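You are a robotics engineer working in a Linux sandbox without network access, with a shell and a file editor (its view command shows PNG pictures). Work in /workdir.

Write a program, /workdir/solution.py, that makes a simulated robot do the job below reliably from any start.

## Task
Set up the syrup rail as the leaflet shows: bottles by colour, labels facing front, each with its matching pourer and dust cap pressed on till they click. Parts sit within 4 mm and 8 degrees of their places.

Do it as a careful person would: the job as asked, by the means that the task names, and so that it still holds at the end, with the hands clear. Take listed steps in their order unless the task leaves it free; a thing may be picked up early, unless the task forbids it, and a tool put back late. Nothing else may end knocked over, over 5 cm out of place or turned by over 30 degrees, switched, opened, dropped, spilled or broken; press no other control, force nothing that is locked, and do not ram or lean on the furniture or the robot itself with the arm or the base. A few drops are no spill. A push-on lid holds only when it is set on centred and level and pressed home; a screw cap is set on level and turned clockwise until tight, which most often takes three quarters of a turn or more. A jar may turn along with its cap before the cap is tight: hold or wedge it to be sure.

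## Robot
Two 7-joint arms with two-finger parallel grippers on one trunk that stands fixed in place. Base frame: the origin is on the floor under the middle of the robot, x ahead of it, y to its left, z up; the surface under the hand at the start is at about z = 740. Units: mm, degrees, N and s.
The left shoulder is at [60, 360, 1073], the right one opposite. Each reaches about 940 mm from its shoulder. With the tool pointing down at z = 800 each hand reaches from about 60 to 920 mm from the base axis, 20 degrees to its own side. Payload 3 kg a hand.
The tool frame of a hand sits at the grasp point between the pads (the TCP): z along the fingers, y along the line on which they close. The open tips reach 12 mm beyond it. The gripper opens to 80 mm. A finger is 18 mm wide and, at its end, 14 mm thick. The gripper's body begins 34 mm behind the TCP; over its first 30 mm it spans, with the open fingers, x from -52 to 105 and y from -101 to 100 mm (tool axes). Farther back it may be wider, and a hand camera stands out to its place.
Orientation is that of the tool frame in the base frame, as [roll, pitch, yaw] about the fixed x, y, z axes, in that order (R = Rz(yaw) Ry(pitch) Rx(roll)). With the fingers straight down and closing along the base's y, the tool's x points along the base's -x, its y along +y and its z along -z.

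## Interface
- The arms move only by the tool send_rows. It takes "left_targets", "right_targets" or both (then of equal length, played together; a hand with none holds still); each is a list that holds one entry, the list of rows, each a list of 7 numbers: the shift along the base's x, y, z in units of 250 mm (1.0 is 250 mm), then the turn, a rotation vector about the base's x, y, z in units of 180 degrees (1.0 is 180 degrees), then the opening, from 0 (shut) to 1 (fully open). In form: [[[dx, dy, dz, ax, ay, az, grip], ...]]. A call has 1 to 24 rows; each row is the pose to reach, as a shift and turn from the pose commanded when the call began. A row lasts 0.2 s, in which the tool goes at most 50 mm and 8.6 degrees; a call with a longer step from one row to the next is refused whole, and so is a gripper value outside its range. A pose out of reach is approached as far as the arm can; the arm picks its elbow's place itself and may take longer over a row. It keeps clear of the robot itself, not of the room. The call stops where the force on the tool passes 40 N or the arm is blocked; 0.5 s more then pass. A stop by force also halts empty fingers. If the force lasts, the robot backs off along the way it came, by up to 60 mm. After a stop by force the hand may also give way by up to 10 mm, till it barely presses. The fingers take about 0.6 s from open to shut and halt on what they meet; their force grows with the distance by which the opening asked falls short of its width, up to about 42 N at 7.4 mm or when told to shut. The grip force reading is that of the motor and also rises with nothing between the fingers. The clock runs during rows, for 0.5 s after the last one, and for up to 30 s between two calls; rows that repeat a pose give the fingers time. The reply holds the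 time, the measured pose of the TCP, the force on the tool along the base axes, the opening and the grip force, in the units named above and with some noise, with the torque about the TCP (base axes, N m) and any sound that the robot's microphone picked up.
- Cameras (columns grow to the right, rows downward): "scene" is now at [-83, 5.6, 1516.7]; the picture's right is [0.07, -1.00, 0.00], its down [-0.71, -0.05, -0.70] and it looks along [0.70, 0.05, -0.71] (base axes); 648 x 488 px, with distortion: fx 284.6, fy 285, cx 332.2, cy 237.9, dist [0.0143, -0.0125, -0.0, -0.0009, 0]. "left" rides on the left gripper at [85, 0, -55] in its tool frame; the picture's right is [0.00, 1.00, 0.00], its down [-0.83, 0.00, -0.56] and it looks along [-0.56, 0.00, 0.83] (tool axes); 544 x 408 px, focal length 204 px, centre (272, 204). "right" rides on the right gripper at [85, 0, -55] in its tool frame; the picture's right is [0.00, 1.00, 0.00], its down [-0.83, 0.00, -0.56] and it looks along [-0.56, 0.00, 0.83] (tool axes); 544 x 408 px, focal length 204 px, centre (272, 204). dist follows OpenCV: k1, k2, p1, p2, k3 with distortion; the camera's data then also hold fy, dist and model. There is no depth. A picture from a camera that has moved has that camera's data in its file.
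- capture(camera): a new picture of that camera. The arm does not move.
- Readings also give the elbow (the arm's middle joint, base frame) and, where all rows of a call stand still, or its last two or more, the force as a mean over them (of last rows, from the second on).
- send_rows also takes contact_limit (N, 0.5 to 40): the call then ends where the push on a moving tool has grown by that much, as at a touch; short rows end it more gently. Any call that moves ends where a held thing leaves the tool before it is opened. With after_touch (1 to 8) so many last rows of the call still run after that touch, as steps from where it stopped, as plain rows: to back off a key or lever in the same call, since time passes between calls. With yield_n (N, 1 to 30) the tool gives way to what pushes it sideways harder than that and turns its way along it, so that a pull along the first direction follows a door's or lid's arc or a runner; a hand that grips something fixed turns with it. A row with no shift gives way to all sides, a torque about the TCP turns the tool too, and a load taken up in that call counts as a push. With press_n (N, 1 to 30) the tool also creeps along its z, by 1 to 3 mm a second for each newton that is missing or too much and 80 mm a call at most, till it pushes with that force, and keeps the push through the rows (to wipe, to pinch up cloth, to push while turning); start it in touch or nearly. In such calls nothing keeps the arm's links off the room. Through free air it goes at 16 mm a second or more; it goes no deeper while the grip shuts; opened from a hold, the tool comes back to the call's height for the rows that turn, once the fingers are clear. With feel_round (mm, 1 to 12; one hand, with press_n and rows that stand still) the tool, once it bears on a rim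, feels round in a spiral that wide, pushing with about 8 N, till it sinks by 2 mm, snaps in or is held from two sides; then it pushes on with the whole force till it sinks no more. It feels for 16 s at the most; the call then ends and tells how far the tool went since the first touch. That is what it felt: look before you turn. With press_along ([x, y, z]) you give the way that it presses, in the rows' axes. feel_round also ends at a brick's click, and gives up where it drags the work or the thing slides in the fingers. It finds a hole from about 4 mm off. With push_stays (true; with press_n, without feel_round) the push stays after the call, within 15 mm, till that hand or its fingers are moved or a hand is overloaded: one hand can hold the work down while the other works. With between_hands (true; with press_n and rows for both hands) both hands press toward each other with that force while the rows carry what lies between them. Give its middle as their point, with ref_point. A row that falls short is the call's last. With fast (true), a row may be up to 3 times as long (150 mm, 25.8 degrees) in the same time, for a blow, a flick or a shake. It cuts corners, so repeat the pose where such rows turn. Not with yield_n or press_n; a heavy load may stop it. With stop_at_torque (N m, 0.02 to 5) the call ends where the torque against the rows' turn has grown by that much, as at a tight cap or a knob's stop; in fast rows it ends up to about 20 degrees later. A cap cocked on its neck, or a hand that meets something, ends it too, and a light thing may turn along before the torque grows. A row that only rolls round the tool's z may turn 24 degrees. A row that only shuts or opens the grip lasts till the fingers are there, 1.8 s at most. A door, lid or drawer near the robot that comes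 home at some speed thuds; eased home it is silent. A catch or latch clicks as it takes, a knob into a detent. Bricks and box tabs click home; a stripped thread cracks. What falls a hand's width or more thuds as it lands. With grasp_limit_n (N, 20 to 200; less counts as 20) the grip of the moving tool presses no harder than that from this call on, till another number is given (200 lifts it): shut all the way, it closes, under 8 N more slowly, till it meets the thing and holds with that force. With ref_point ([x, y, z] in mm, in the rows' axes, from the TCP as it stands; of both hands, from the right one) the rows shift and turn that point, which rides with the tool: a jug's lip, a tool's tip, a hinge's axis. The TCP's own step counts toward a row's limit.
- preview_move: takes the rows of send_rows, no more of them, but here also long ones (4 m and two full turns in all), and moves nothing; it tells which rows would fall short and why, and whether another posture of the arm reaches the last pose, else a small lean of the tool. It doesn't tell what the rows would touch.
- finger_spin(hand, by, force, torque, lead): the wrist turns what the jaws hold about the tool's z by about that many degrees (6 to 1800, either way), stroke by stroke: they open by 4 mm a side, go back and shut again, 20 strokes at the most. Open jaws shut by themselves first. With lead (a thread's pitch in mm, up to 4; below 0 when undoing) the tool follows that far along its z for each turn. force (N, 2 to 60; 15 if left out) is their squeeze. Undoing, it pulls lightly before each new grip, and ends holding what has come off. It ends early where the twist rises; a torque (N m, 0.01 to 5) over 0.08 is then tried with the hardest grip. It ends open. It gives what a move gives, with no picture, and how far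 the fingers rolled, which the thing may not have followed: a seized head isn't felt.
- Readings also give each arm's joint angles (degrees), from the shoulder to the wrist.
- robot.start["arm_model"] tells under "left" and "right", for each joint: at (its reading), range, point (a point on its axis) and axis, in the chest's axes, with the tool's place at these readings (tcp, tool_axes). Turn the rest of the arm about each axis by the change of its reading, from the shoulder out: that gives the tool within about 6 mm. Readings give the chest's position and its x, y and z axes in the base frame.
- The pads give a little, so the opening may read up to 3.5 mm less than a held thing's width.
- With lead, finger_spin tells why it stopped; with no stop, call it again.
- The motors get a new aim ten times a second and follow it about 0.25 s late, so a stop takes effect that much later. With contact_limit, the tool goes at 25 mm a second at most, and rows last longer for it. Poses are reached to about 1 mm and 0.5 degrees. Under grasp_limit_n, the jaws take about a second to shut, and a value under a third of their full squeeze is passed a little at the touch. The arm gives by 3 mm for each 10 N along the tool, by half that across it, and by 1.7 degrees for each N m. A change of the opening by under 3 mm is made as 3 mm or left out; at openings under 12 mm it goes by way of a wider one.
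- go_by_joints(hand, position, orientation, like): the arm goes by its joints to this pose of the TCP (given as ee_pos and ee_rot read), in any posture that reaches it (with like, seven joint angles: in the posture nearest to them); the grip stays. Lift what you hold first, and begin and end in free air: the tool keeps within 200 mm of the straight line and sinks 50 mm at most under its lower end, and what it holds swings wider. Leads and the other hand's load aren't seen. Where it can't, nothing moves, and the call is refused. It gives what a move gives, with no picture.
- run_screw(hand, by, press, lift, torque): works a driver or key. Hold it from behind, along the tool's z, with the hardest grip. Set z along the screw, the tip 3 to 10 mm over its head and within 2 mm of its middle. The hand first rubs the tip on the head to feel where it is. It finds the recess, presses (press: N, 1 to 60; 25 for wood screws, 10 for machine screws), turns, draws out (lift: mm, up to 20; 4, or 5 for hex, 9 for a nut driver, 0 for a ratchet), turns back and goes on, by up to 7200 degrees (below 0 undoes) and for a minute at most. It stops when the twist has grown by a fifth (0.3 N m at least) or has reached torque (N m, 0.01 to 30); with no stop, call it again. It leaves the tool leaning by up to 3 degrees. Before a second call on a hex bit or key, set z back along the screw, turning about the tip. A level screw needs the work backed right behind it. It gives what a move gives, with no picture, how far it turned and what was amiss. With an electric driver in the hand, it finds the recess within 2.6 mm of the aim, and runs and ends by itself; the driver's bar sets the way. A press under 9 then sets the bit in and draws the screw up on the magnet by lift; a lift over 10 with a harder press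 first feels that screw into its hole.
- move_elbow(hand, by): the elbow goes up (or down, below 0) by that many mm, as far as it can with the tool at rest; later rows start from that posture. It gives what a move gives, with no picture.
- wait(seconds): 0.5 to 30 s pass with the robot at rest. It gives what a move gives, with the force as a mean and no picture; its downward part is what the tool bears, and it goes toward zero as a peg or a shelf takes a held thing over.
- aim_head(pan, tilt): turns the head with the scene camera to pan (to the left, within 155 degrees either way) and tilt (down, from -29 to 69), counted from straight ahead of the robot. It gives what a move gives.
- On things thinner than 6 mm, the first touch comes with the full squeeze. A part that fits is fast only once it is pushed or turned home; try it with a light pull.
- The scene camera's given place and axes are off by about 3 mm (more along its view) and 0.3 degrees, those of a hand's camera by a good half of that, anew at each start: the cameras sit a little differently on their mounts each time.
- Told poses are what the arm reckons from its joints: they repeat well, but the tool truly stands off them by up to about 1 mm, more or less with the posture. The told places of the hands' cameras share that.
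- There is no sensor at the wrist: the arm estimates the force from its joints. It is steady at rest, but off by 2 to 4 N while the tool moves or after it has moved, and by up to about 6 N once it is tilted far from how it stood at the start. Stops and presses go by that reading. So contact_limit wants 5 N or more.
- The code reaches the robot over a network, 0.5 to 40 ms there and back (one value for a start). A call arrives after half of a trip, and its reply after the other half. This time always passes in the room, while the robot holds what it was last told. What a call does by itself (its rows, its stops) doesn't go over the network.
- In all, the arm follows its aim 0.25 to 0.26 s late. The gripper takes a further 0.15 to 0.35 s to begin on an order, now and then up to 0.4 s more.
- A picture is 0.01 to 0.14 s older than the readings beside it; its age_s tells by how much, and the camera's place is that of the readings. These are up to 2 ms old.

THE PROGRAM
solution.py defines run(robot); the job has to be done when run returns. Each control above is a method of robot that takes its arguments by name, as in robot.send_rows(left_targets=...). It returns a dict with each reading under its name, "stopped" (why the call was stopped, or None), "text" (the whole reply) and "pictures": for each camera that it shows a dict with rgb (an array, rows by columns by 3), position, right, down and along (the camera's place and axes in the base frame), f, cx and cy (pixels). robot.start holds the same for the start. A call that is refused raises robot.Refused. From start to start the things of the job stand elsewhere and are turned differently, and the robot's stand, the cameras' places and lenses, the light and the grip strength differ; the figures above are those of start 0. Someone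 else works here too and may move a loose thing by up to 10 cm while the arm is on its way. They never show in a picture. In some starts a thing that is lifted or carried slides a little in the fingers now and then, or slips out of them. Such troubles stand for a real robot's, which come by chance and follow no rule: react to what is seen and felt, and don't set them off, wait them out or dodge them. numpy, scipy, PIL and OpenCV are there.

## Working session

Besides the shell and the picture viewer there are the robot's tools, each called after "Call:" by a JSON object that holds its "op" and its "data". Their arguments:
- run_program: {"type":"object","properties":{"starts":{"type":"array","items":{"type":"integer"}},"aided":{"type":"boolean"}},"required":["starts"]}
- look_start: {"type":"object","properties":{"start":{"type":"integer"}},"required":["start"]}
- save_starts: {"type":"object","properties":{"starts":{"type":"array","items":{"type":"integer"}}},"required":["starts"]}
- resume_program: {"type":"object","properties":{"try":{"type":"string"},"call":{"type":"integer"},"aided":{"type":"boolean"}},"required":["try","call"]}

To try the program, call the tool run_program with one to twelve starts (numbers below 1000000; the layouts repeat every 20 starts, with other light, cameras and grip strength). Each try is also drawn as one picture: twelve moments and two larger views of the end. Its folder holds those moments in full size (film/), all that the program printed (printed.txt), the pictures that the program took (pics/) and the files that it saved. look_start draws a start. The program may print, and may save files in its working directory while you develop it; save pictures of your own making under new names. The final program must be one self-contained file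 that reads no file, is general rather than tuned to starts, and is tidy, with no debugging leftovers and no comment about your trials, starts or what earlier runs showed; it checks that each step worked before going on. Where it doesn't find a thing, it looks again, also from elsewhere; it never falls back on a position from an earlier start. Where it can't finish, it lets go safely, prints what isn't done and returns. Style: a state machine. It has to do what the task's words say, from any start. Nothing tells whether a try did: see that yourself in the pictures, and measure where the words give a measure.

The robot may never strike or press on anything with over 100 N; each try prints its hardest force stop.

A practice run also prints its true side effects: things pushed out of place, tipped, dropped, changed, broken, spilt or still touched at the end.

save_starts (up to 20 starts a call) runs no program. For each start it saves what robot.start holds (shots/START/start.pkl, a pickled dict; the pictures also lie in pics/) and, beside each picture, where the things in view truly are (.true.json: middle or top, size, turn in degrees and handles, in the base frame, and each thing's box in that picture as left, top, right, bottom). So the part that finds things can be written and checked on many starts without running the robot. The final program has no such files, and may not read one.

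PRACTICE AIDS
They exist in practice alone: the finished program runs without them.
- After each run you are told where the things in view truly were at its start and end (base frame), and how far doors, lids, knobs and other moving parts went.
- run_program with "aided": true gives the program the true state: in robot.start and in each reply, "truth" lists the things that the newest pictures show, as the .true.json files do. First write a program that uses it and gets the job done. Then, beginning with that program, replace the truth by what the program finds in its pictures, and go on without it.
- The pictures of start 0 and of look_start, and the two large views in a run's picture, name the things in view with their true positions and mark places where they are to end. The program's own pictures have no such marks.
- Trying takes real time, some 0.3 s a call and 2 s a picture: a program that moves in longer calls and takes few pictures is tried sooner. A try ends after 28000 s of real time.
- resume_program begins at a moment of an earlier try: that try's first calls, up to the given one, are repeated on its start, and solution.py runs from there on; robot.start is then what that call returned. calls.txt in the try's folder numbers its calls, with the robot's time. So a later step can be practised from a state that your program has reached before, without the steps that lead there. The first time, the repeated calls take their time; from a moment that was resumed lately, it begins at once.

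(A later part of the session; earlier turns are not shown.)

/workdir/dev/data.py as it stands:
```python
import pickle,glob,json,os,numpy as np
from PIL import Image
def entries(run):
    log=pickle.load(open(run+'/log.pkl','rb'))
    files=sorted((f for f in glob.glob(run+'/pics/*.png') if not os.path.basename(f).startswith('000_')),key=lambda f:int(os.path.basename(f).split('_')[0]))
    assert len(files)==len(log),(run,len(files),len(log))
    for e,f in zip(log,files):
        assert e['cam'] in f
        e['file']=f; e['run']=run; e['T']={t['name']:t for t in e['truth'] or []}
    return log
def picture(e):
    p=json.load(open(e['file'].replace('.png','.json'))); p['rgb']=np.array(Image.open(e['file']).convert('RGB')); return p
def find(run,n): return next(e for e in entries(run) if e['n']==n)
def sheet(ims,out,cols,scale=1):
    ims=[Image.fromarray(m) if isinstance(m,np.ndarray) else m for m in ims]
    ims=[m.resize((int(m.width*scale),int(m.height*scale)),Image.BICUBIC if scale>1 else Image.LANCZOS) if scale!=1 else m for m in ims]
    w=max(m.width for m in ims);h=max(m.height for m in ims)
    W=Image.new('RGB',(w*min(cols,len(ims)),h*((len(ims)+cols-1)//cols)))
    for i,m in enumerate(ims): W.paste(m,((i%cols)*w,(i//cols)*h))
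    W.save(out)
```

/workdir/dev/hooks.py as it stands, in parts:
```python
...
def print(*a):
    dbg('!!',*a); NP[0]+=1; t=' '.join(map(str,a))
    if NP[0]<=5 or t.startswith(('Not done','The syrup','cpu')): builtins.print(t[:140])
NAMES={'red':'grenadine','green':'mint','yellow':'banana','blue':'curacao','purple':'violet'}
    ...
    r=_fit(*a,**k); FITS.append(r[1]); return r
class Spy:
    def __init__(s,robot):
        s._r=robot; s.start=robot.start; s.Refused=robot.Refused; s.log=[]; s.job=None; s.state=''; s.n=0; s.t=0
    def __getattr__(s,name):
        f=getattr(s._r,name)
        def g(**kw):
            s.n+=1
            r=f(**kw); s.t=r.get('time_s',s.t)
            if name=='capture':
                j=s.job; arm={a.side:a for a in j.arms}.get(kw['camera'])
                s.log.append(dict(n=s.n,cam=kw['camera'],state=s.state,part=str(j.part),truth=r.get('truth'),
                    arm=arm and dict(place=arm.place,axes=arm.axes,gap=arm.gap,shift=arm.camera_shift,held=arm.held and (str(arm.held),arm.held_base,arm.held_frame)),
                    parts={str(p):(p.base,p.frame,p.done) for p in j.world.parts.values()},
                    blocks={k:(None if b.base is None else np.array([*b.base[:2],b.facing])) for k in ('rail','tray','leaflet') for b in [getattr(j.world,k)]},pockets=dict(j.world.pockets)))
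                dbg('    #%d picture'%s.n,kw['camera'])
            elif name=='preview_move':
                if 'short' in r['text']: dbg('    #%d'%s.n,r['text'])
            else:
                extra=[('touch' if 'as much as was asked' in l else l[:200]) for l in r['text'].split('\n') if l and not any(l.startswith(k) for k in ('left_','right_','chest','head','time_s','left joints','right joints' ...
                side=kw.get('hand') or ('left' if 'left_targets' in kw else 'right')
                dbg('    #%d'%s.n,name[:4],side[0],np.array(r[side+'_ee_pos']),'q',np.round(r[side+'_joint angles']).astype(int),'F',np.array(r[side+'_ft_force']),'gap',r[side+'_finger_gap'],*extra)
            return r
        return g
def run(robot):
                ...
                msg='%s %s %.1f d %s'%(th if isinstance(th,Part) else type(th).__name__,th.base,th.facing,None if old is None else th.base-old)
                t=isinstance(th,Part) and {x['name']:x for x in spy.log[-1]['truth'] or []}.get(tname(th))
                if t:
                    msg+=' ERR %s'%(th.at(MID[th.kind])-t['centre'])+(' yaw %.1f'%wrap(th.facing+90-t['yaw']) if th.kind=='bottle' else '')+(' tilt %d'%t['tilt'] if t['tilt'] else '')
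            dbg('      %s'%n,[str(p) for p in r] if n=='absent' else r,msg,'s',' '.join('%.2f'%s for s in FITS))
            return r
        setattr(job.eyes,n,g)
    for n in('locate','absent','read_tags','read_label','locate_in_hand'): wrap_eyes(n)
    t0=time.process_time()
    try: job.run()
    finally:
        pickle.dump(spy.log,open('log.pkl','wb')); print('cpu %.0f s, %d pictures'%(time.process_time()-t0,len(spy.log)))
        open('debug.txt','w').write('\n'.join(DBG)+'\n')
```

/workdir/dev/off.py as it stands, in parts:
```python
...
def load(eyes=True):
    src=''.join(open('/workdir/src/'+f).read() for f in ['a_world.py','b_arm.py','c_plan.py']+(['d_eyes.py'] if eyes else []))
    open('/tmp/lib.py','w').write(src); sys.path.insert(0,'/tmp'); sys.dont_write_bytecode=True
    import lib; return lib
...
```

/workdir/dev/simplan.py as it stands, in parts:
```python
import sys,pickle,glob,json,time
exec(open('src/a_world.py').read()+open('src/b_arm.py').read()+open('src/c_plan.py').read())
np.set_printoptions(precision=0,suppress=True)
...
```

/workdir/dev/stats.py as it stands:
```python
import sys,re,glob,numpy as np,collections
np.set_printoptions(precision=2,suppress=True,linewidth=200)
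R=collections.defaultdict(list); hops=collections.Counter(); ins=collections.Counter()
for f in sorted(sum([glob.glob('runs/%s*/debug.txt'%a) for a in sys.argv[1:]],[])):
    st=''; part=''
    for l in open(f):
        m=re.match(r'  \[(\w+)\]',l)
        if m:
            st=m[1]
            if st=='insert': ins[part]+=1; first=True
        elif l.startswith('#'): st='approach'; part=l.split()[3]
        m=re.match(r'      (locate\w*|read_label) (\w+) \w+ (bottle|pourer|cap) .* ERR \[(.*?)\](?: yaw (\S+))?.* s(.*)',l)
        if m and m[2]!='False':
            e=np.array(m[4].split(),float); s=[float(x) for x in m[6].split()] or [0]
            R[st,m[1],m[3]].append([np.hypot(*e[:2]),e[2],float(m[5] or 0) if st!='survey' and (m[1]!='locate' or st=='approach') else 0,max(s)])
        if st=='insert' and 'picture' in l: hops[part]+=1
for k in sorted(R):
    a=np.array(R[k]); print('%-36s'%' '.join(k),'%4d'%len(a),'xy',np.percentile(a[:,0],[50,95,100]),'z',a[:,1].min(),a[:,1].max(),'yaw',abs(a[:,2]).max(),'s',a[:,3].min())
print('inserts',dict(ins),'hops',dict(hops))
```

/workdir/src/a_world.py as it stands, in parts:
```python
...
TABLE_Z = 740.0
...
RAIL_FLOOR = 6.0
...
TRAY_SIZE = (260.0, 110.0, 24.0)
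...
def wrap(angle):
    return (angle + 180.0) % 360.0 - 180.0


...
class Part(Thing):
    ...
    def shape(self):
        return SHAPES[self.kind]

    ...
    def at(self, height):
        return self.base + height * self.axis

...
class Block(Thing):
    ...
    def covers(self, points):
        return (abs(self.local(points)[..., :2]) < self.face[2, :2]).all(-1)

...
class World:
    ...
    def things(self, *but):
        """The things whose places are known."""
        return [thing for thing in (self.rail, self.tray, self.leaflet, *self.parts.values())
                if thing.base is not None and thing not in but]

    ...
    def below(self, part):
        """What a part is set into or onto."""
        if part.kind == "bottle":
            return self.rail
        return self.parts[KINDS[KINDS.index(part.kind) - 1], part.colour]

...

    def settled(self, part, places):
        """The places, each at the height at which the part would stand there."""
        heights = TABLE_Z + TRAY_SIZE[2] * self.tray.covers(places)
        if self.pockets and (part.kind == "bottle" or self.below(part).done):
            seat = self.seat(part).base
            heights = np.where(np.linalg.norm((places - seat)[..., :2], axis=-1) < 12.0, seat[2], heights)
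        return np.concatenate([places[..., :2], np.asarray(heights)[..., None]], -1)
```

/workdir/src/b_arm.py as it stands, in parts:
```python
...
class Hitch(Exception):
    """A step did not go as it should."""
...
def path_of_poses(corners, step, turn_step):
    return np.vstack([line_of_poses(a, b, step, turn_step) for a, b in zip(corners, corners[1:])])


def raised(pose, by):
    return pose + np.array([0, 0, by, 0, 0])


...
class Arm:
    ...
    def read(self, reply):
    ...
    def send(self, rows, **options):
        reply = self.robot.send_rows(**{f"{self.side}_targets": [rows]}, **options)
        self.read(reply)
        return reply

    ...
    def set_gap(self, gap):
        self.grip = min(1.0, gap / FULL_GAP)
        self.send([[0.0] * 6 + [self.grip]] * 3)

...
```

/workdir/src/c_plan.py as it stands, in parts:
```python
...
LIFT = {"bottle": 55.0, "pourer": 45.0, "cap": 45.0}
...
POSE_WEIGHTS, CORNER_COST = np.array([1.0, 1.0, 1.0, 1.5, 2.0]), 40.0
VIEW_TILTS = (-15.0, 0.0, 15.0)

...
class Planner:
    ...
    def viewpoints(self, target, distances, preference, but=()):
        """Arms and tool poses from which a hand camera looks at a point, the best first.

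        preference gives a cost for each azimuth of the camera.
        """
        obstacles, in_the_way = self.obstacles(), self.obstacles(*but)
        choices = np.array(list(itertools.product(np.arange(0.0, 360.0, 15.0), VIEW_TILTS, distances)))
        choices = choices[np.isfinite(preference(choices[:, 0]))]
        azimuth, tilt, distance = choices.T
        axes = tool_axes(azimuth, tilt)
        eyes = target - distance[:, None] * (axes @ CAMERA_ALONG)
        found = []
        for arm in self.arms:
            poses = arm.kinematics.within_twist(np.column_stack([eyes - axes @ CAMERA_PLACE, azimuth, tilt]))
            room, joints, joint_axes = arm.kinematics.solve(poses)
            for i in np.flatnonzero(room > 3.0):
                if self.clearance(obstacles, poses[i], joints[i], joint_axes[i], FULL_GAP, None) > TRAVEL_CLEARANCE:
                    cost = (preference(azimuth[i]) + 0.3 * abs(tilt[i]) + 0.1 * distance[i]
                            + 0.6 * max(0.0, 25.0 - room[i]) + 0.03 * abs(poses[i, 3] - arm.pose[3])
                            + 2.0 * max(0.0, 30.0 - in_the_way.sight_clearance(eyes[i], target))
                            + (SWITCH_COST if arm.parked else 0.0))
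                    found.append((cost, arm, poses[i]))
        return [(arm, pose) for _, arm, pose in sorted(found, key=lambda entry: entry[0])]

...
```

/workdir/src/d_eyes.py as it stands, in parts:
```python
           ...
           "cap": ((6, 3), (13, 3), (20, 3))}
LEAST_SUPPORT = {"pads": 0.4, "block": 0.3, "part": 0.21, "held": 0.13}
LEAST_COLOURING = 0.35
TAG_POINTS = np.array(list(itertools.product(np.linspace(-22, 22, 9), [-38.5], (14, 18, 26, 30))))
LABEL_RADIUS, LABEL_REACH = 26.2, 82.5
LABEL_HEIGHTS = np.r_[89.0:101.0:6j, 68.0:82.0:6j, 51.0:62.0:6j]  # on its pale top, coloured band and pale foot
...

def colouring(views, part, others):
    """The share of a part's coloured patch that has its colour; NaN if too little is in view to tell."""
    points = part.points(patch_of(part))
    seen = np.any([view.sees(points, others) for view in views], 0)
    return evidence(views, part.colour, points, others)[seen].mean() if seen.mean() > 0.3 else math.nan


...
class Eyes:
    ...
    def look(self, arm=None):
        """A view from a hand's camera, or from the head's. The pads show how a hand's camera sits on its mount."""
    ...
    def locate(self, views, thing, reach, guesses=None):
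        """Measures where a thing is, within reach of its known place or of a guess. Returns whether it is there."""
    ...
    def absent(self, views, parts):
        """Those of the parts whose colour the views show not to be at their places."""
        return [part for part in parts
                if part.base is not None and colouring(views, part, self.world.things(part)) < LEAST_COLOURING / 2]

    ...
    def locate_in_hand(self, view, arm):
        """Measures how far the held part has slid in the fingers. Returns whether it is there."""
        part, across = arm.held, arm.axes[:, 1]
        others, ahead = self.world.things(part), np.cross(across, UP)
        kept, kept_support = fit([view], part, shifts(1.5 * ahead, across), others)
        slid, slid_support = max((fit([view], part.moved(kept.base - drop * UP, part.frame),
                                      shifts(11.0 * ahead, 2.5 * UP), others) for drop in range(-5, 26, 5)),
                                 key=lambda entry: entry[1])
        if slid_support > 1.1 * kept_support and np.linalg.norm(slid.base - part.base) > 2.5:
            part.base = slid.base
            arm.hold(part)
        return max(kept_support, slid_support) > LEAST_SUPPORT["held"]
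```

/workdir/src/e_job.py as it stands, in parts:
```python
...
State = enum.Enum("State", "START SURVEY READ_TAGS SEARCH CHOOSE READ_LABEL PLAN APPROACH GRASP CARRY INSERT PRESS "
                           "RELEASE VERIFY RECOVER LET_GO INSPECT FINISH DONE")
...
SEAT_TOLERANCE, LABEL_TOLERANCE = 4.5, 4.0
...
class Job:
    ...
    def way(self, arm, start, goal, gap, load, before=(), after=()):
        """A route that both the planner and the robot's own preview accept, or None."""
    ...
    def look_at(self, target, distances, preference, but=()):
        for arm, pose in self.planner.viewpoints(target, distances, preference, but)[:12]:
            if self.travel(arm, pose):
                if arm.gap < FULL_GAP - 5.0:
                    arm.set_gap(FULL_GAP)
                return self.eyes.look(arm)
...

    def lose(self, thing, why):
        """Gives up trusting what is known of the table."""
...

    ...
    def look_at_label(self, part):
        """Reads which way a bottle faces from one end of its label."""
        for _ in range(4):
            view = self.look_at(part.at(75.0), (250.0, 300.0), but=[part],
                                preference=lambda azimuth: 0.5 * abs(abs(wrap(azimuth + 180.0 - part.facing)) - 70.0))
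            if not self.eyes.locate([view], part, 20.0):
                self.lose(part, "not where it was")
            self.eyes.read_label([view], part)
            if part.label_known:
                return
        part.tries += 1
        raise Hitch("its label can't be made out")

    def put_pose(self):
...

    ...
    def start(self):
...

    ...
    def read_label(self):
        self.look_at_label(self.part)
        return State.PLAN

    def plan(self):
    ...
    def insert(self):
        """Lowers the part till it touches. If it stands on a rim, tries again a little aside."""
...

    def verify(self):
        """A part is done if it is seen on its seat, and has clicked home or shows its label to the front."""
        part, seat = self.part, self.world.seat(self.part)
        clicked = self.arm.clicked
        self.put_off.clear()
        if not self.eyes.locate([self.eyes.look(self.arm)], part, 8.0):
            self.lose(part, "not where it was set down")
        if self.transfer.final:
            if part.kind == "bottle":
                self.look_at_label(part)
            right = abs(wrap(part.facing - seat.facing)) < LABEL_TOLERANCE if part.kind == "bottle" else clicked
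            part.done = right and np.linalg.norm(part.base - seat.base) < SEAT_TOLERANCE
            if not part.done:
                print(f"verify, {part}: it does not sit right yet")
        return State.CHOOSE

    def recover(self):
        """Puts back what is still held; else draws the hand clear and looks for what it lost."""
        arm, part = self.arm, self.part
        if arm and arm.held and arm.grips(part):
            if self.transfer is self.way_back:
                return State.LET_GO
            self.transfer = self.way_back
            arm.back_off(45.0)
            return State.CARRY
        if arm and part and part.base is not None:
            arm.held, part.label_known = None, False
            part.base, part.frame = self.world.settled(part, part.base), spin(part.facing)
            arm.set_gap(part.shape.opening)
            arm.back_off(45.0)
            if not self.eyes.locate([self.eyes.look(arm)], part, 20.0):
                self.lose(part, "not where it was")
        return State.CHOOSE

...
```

```bash
cd /workdir; python3 dev/stats.py 015; echo; grep -n -B7 -A16 -m1 '!!' runs/015_start106/debug.txt | cut -c1-190; grep -A6 '\[search\]' runs/015_start106/debug.txt | tail -3 | cut -c1-170; echo; grep -B22 -A8 -m1 '!!' runs/015_start114/debug.txt | grep -v ' send ' | cut -c1-170; grep -B3 '!! app' runs/015_start1{04,13}/debug.txt -h | grep picture
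```

```text
approach locate bottle                 61 xy [0.63 1.34 1.8 ] z 0.0 0.0 yaw 1.5 s 0.28
approach locate cap                    62 xy [0.88 1.72 2.01] z 0.0 0.0 yaw 0.0 s 0.38
approach locate pourer                 66 xy [0.72 1.49 1.9 ] z -0.2 -0.2 yaw 0.0 s 0.34
carry locate bottle                    61 xy [0.71 1.89 2.77] z 0.0 0.0 yaw 0.0 s 0.25
carry locate pourer                    60 xy [0.64 1.95 2.35] z -0.2 -0.2 yaw 0.0 s 0.48
carry locate_in_hand bottle            61 xy [0.73 1.36 1.8 ] z -0.9 0.8 yaw 1.8 s 0.32
carry locate_in_hand cap               61 xy [0.58 1.77 2.84] z -2.9 0.5 yaw 0.0 s 0.35
carry locate_in_hand pourer            62 xy [0.76 1.8  2.11] z -1.1 1.1 yaw 0.0 s 0.28
grasp locate_in_hand bottle            61 xy [0.64 1.34 1.61] z -0.7 0.7 yaw 1.5 s 0.33
grasp locate_in_hand cap               62 xy [0.83 1.63 2.26] z -2.8 0.7 yaw 0.0 s 0.31
grasp locate_in_hand pourer            61 xy [0.81 1.49 2.31] z -0.9 0.6 yaw 0.0 s 0.31
insert locate_in_hand bottle            1 xy [0.5 0.5 0.5] z 0.2 0.2 yaw 0.5 s 0.37
read_label locate bottle               67 xy [0.89 1.86 2.22] z 0.0 0.0 yaw 0.0 s 0.28
read_label read_label bottle           67 xy [0.89 1.86 2.22] z 0.0 0.0 yaw 15.5 s 0.0
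recover locate bottle                   1 xy [0.76 0.76 0.76] z 0.0 0.0 yaw 0.0 s 0.27
recover locate pourer                   5 xy [0.85 1.12 1.12] z -0.2 -0.2 yaw 0.0 s 0.41
search locate cap                      66 xy [1.2  2.12 2.89] z 0.0 0.0 yaw 0.0 s 0.41
search locate pourer                   60 xy [0.95 2.43 3.32] z -0.2 -0.2 yaw 0.0 s 0.32
survey locate bottle                   60 xy [1.71 4.43 5.82] z 0.0 0.0 yaw 0.0 s 0.32
survey read_label bottle               60 xy [1.71 4.43 5.82] z 0.0 0.0 yaw 0.0 s 0.0
verify locate bottle                  125 xy [0.73 1.71 3.73] z 0.0 0.0 yaw 0.0 s 0.28
verify locate cap                      61 xy [0.76 1.72 2.14] z 0.0 0.0 yaw 0.0 s 0.37
verify locate pourer                   61 xy [0.73 1.9  2.84] z -0.2 -0.2 yaw 0.0 s 0.43
verify read_label bottle               64 xy [0.8  1.86 3.73] z 0.0 0.0 yaw 1.8 s 0.0
inserts {'bottle': 61, 'pourer': 61, 'cap': 61} hops {'bottle': 1}

587-    #367 send r [ 590.7 -242.4  781.7] q [  9  29   3 127  -5  23   1] F [-1.1  0.7  0.5] gap 34.2
588-    #368 send r [ 590.7 -242.4  781.7] q [  9  29   3 127  -5  23   1] F [-1.1  0.6  0.5] gap 15.2
589-    #369 send r [ 590.6 -243.   826. ] q [  8  23   4 129  -4  28   1] F [0.1 0.8 0.3] gap 15.2
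590-    #370 picture right
591-      locate_in_hand True purple cap [ 590.8 -243.   808.3] -0.0 d [0. 0. 0.] ERR [0.8 1.  0.3] s 0.35 0.35 0.35 0.35 0.21 0.21 0.20 0.19
592-  [carry]
593-    #372 send r [ 581.3 -149.9  904.4] q [ 14  16   8 125  -4  40   4] F [-1.5  1.  -0.4] gap 0.0 stopped in row 4 (right hand): the held thing left the tool; the commanded pose is now t
594:!! carry, purple cap: the right arm was stopped: stopped in row 4 (right hand): the held thing left the tool; the commanded pose is now the measured one
595-  [recover]
596-    #373 send r [ 581.3 -149.9  904.4] q [ 14  16   8 125  -4  40   4] F [-0.8  1.   0.3] gap 33.8
597-    #374 send r [ 580.9 -150.   944.2] q [ 14  12   9 124  -3  45   3] F [-0.3  1.  -1.8] gap 33.8
598-    #375 send r [ 581.8 -149.8  949.3] q [ 13  11   9 123  -2  45   2] F [ 0.   1.1 -0.9] gap 33.8
599-    #376 picture right
600-      locate False purple cap [ 581.5 -149.9  764. ] 6.3 d [0. 0. 0.] ERR [-3.5 42.1  0. ] s 0.00
601-!! recover, purple cap: not where it was
602-  [recover]
603-  [choose]
604-  [survey]
605-    #378 send r [ 400.2 -560.2 1160.1] q [-11 -31 -16 135  -9  76 -23] F [-0.2  1.9 -0.3] gap 33.8
606-    #379 send l [ 399.9  560.5 1159.9] q [-10 -31 -16 135  -9  75 -22] F [-0.4  3.4  0. ] gap 79.8
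607-    #380 send l [ 559.3  130.6 1130. ] q [  8  -2  16 112   0  70  24] F [-1.4  1.3  0. ] gap 79.8
608-    #381 picture left
609-    #382 send l [ 399.7  560.7 1159.6] q [-11 -31 -16 135  -9  75 -22] F [ 0.2  2.  -0.7] gap 79.8
610-    #383 send r [ 400.3 -559.7 1160. ] q [-11 -31 -16 135  -9  76 -23] F [-0.5  0.1 -2.6] gap 80.2
  [choose]
  [plan]
    #392 send r [ 585.2 -190.5  827. ] q [ 24  24  -6 127   5  30  -1] F [ 0.1 -0.3 -1.5] gap 80.2

  [verify]
    #70 picture left
      locate True blue bottle [698.  -44.1 746. ] 172.0 d [-0.2  0.   0. ] ERR [-1.  -0.1  0. ] yaw -0.0 s 0.31
    #74 picture left
      locate True blue bottle [698.2 -44.2 746. ] 172.0 d [ 0.2 -0.1  0. ] ERR [-0.8 -0.2  0. ] yaw -0.0 s 0.29
      read_label None blue bottle [698.2 -44.2 746. ] 171.5 d [0. 0. 0.] ERR [-0.8 -0.2  0. ] yaw -0.5 s 
    #77 picture left
      locate True blue bottle [698.3 -44.1 746. ] 171.5 d [0.1 0.1 0. ] ERR [-0.7 -0.1  0. ] yaw -0.5 s 0.29
      read_label None blue bottle [698.3 -44.1 746. ] 171.5 d [0. 0. 0.] ERR [-0.7 -0.1  0. ] yaw -0.5 s 
    #80 picture left
      locate True blue bottle [698.2 -44.  746. ] 171.5 d [-0.1  0.   0. ] ERR [-0.8 -0.   0. ] yaw -0.5 s 0.29
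      read_label None blue bottle [698.2 -44.  746. ] 172.0 d [0. 0. 0.] ERR [-0.8 -0.   0. ] yaw -0.0 s 
    #83 picture left
      locate True blue bottle [698.2 -44.  746. ] 172.0 d [-0.1 -0.   0. ] ERR [-0.8 -0.   0. ] yaw -0.0 s 0.28
      read_label None blue bottle [698.2 -44.  746. ] 171.5 d [0. 0. 0.] ERR [-0.8 -0.   0. ] yaw -0.5 s 
!! verify, blue bottle: its label can't be made out
  [recover]
    #87 picture left
      locate True blue bottle [698.3 -44.3 746. ] 171.5 d [ 0.2 -0.2  0. ] ERR [-0.7 -0.3  0. ] yaw -0.5 s 0.27
  [choose]
  [read_label]
    #173 picture left
    #200 picture left
    #225 picture left
    #248 picture left
    #238 picture left
```

```bash
cd /workdir; cat > /tmp/s5.py <<'E'
import sys; sys.path.insert(0,'dev')
from data import *
ims=[]
for r,n in [('015_start104',173),('015_start113',238),('015_start114',74),('015_start106',370),('015_start106',376)]:
    e=find('runs/'+r,n); ims.append(np.ascontiguousarray(picture(e)['rgb'][::-1,::-1]))
    if n==376: print(e['T']['purple dust cap'])
es=entries('runs/015_start106'); e=[e for e in es if e['state']=='search'][-1]; ims.append(np.ascontiguousarray(picture(e)['rgb'][::-1,::-1]))
sheet(ims,'v/a.png',3)
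E
python3 /tmp/s5.py; sed -n 611,632p runs/015_start106/debug.txt | grep -v send | cut -c1-150
```

```text
{'name': 'purple dust cap', 'centre': [585.0, -192.0, 777.0], 'size': [16.0, 16.0, 26.0], 'yaw': -115.0, 'tilt': 0, 'foot_top_z': [764.0, 790.0]}
    #385 picture right
    #387 picture scene
      locate True Block [651.8 164.8 740. ] 153.6 d [-1.4  0.2  0. ] s 0.25 0.48
      locate True Block [ 560.9 -189.5  740. ] 151.3 d [-0.5 -0.8  0. ] s 0.46 0.46
      locate True Leaflet [ 737.  -203.3  740. ] 0.9 d [-1.4 -0.3  0. ] s 0.52 0.52
      absent []  s 
  [search]
    #390 picture right
      locate True purple cap [ 585.2 -190.1  764. ] 0.0 d None ERR [0.2 1.9 0. ] s 0.47
  [choose]
  [plan]
#393 t=591 purple cap right pick [ 585.2 -190.1  781.5   15.     0. ] az 49 cost 0 
    #395 picture right
      locate True purple cap [ 585.9 -190.5  764. ] 0.0 d [ 0.6 -0.4  0. ] ERR [0.9 1.5 0. ] s 0.39
      absent []  s 
  [grasp]
```

View /workdir/v/a.png

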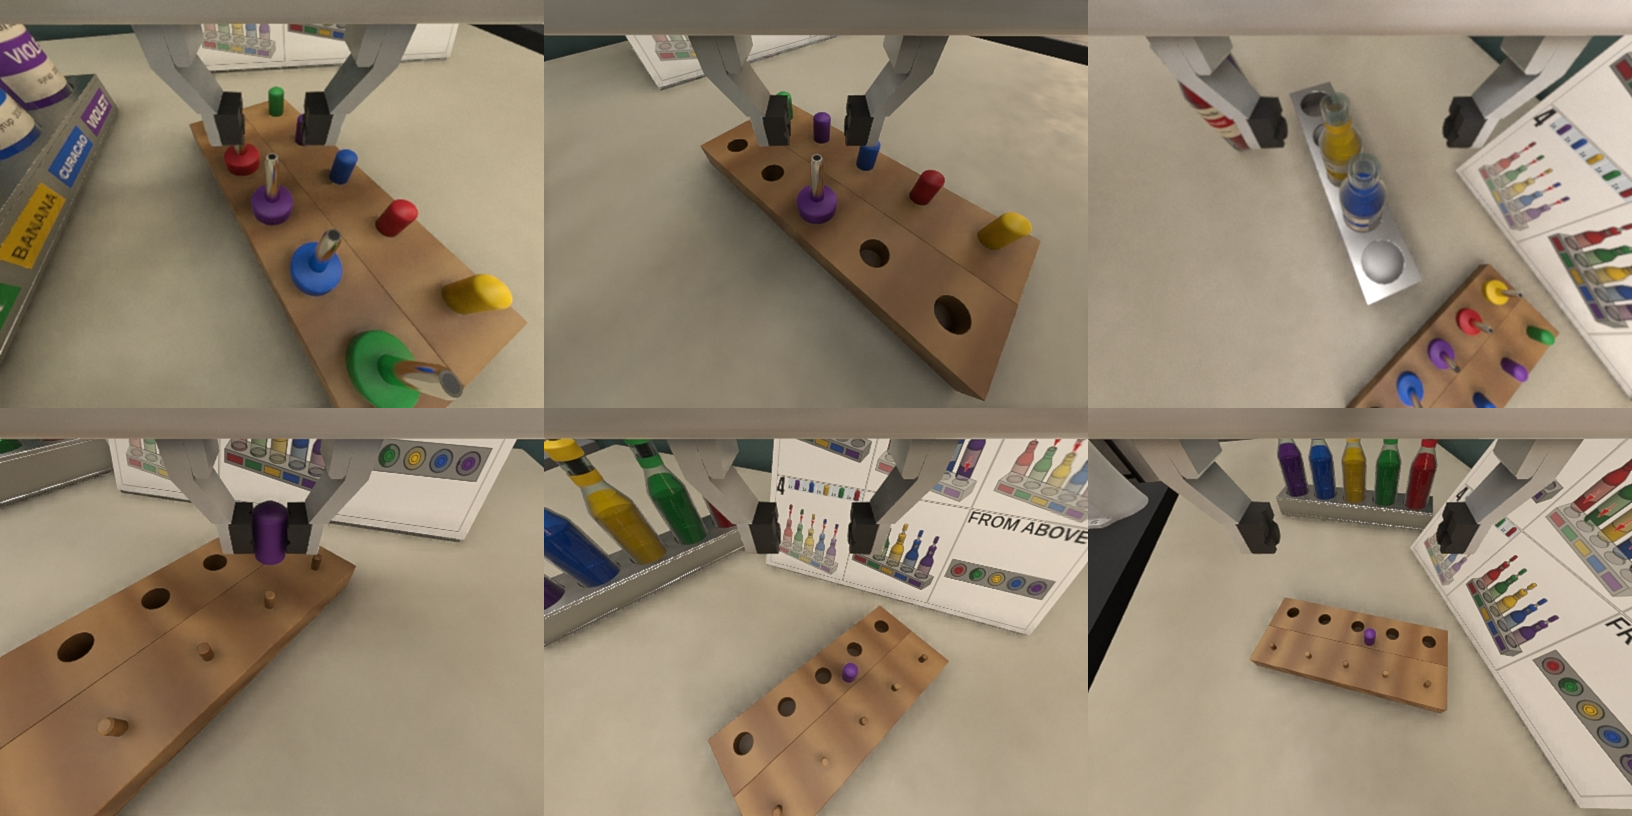

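```bash
cd /workdir; grep -H "locate_in_hand" runs/01[45]*/debug.txt | grep -v 'd \[0. 0. 0.\]' | sed 's/runs.//;s/.debug.txt: *locate_in_hand//' | cut -c1-190; echo; grep -H -B2 "left the tool" runs/0*/debug.txt | grep -v '!!' | cut -c1-150 | sed 's/q \[.*\] F/F/'; python3 - <<'E'
import pickle,glob
s=pickle.load(open(glob.glob('/workdir/shots/*/start.pkl')[0],'rb')); print(s['arm_model']['left']['range'],s['arm_model']['right']['range'])
E
```

```text
014_start0 True green cap [784.5  19.8 988.7] -174.9 d [-1.7 -0.3 -3.1] ERR [-2.5 -0.2 -3.3] s 0.24 0.31 0.31 0.31 0.31 0.23 0.24 0.24
014_start8 True blue pourer [ 598.  -208.2  803.5] -0.0 d [-1.  -0.5 -4.9] ERR [-1.  -0.2  0.3] s 0.26 0.52 0.52 0.52 0.52 0.30 0.29 0.28
014_start8 True green cap [749.7 111.5 989.7] -128.4 d [-0.8  0.  -2.6] ERR [-1.3  0.5 -2.3] s 0.33 0.37 0.37 0.37 0.37 0.24 0.23 0.23
015_start109 True purple cap [641.  -50.7 806.8] -0.0 d [ 1.9 -0.5 -2. ] ERR [ 1.  -0.7 -2.2] s 0.28 0.36 0.36 0.36 0.23 0.24 0.12 0.10
015_start109 True green cap [687.  -27.  807.2] 0.0 d [ 1.6 -1.  -2.6] ERR [ 1.  -1.  -2.8] s 0.30 0.40 0.40 0.40 0.40 0.34 0.13 0.24
015_start110 True green cap [706.1 170.1 989.1] -178.9 d [-1.2 -0.5 -2.6] ERR [-0.9 -0.9 -2.9] s 0.33 0.38 0.38 0.38 0.38 0.26 0.27 0.27
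015_start112 True yellow pourer [716.7 106.2 955.3] -161.2 d [ 1.  -0.4 -4.1] ERR [ 0.6 -0.8  1.1] tilt 1 s 0.25 0.50 0.50 0.50 0.49 0.30 0.35 0.23
015_start114 True green cap [717.8  96.8 990.2] 36.4 d [-1.7 -0.1 -2. ] ERR [-2.2  1.8 -1.8] s 0.31 0.35 0.35 0.35 0.33 0.26 0.26 0.11

runs/012_start11/debug.txt-    #51 picture left
runs/012_start11/debug.txt-    #52 send l [434.2 294.7 897. ] F [ 0.1 -1.6 -0.1] gap 26.7
runs/012_start11/debug.txt:    #53 send l [434.1 294.  951.7] F [-1.  -2.   0.1] gap 0.0 stopped in row 6 (left hand):
--
runs/012_start9/debug.txt-    #131 picture left
runs/012_start9/debug.txt-    #132 send l [652.2 349.5 897.6] F [-0.5 -0.3  1.3] gap 26.6
runs/012_start9/debug.txt:    #133 send l [651.7 349.2 952.5] F [-1.1 -0.1  1.4] gap 0.0 stopped in row 6 (left hand):
--
runs/013_start16/debug.txt-    #141 picture left
runs/013_start16/debug.txt-    #142 send l [556.9 275.4 897. ] F [-0.6 -1.6  0.1] gap 26.4
runs/013_start16/debug.txt:    #143 send l [556.9 275.1 948. ] F [-0.6 -0.8 -2.7] gap 0.0 stopped in row 5 (left hand)
--
runs/015_start106/debug.txt-      locate_in_hand True purple cap [ 590.8 -243.   808.3] -0.0 d [0. 0. 0.] ERR [0.8 1.  0.3] s 0.35 0.35 0.35 0.35 0.21
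runs/015_start106/debug.txt-  [carry]
runs/015_start106/debug.txt:    #372 send r [ 581.3 -149.9  904.4] F [-1.5  1.  -0.4] gap 0.0 stopped in row 4 (right 
[[-164.0, 164.0], [-99.0, 99.0], [-164.0, 164.0], [6.0, 174.0], [-164.0, 164.0], [-33.0, 179.0], [-209.0, 119.0]] [[-164.0, 164.0], [-99.0, 99.0], [-164.0, 164.0], [6.0, 174.0], [-164.0, 164.0], [-33.0, 179.0], [-209.0, 119.0]]
```

```bash
cd /workdir; python3 - <<'E'
s=open('src/a_world.py').read()
a=s.index('    def settled')
s=s[:a]+'''    def settled(self, part, places):
        """The places, each at the height at which the part would stand there."""
        heights = TABLE_Z + TRAY_SIZE[2] * self.tray.covers(places) + RAIL_FLOOR * self.rail.covers(places)
        if part.kind != "bottle" and self.below(part).done:
            seat = self.seat(part).base
            heights = np.where(np.linalg.norm((places - seat)[..., :2], axis=-1) < 12.0, seat[2], heights)
        return np.concatenate([places[..., :2], np.asarray(heights)[..., None]], -1)


'''
open('src/a_world.py','w').write(s)
s=open('src/d_eyes.py').read()
s=s.replace("def colouring(views, part, others):","def colouring(views, part, others, least_seen=0.3):").replace("if seen.mean() > 0.3 else math.nan","if seen.mean() > least_seen else math.nan")
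s=s.replace('''        return [part for part in parts
                if part.base is not None and colouring(views, part, self.world.things(part)) < LEAST_COLOURING / 2]''','''        return [part for part in parts if part.base is not None
                and colouring(views, part, self.world.things(part), least_seen=0.8) < LEAST_COLOURING / 2]''')
s=s.replace("if slid_support > 1.1 * kept_support and","if slid_support > SLIDE_PROOF[part.kind] * kept_support and")
s=s.replace("LEAST_COLOURING = 0.35\n",'''LEAST_COLOURING = 0.35
SLIDE_PROOF = {"bottle": 1.12, "pourer": 1.35, "cap": 1.5}  # how much better a part must fit to count as slid
''')
s=s.replace('"part": 0.21','"part": 0.19')
open('src/d_eyes.py','w').write(s)
s=open('src/c_plan.py').read()
s=s.replace("cost = (preference(azimuth[i]) + 0.3 * abs(tilt[i]) + 0.1 * distance[i]","cost = (preference(azimuth[i]) + VIEW_TILTS[tilt[i]] + 0.1 * distance[i]")
s=s.replace("VIEW_TILTS = (-15.0, 0.0, 15.0)","VIEW_TILTS = {-15.0: 14.0, 0.0: 0.0, 15.0: 3.0}  # with their costs: steep views show little of upright faces")
open('src/c_plan.py','w').write(s)
s=open('src/e_job.py').read()
s=s.replace('''        for _ in range(4):
            view = self.look_at(part.at(75.0), (250.0, 300.0), but=[part],
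                                preference=lambda azimuth: 0.5 * abs(abs(wrap(azimuth + 180.0 - part.facing)) - 70.0))
''','''        for sides in ((65.0, -65.0), (65.0, -65.0), (50.0,), (-50.0,)):
            view = self.look_at(part.at(75.0), (250.0, 300.0), but=[part], preference=lambda azimuth: 0.5 * np.min(
                [abs(wrap(azimuth + 180.0 - part.facing - side)) for side in sides], 0))
''')
s=s.replace('''        self.look_at_label(self.part)
        return State.PLAN
''','''        part, seat = self.part, self.world.seat(self.part)
        self.look_at_label(part)
        part.done = (np.linalg.norm(part.base - seat.base) < SEAT_TOLERANCE
                     and abs(wrap(part.facing - seat.facing)) < LABEL_TOLERANCE)
        return State.CHOOSE if part.done else State.PLAN
''')
a=s.index('    def verify'); b=s.index('    def recover')
s=s[:a]+'''    def verify(self):
        """A pourer or cap is done if it clicked and is seen on its seat. For a bottle the label decides."""
        part = self.part
        self.put_off.clear()
        if not self.eyes.locate([self.eyes.look(self.arm)], part, 8.0):
            self.lose(part, "not where it was set down")
        if part.kind == "bottle":
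            return State.READ_LABEL
        part.done = self.arm.clicked and np.linalg.norm(part.base - self.world.seat(part).base) < SEAT_TOLERANCE
        return State.CHOOSE

'''+s[b:]
open('src/e_job.py','w').write(s)
s=open('dev/hooks.py').read()
s=s.replace("    t0=time.process_time()\n",'''    rng=np.random.default_rng(int(abs(robot.start['left_ee_pos'][0])*10+abs(robot.start['right_ee_pos'][1])*1000)+SEED)
    drops={p for p in job.world.parts.values() if rng.random()<DROP[p.kind]}
    carry0=job.carry
    def carry():
        arm,p=job.arm,job.part
        if p in drops:
            drops.discard(p); load=(p,arm.held_base,arm.held_frame)
            route=job.way(arm,arm.pose,raised(job.put_pose(),LIFT[p.kind]),arm.gap,load)
            poses=path_of_poses([arm.pose,*route],35.,7.)[:20]; k=rng.integers(0,max(1,min(len(poses)-2,DROP_ROWS)))
            rows=arm.rows(poses[:k+3])
            for r in rows[k:]: r[6]=(p.shape.width+12)/80
            arm.send(rows); arm.aim_place,arm.aim_axes=arm.place,arm.axes; arm.set_gap(0.)
            raise Hitch('INJECTED drop at row %d'%k)
        return carry0()
    job.carry=carry
    t0=time.process_time()
''')
s=s.replace("class Spy:","DROP={'bottle':0,'pourer':0,'cap':0}; SEED=0; DROP_ROWS=8\nclass Spy:")
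s=s.replace("NP[0]<=5","NP[0]<=NPRINT").replace("NP=[0]","NP=[0]; NPRINT=4")
open('dev/hooks.py','w').write(s)
E
cat > dev/build.sh <<'E'
#!/bin/bash
cd /workdir
cat src/a_world.py src/b_arm.py src/c_plan.py src/d_eyes.py src/e_job.py > solution.py
if [ $1 = dev ]; then cat dev/hooks.py >> solution.py; echo "$2" >> solution.py; fi
python3 -B -c "import solution" && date
E
dev/build.sh dev "DROP={'bottle':0.12,'pourer':0.6,'cap':1.0}; MOST_TRIES=3; NPRINT=0"
```

```text
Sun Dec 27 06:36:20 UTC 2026
```

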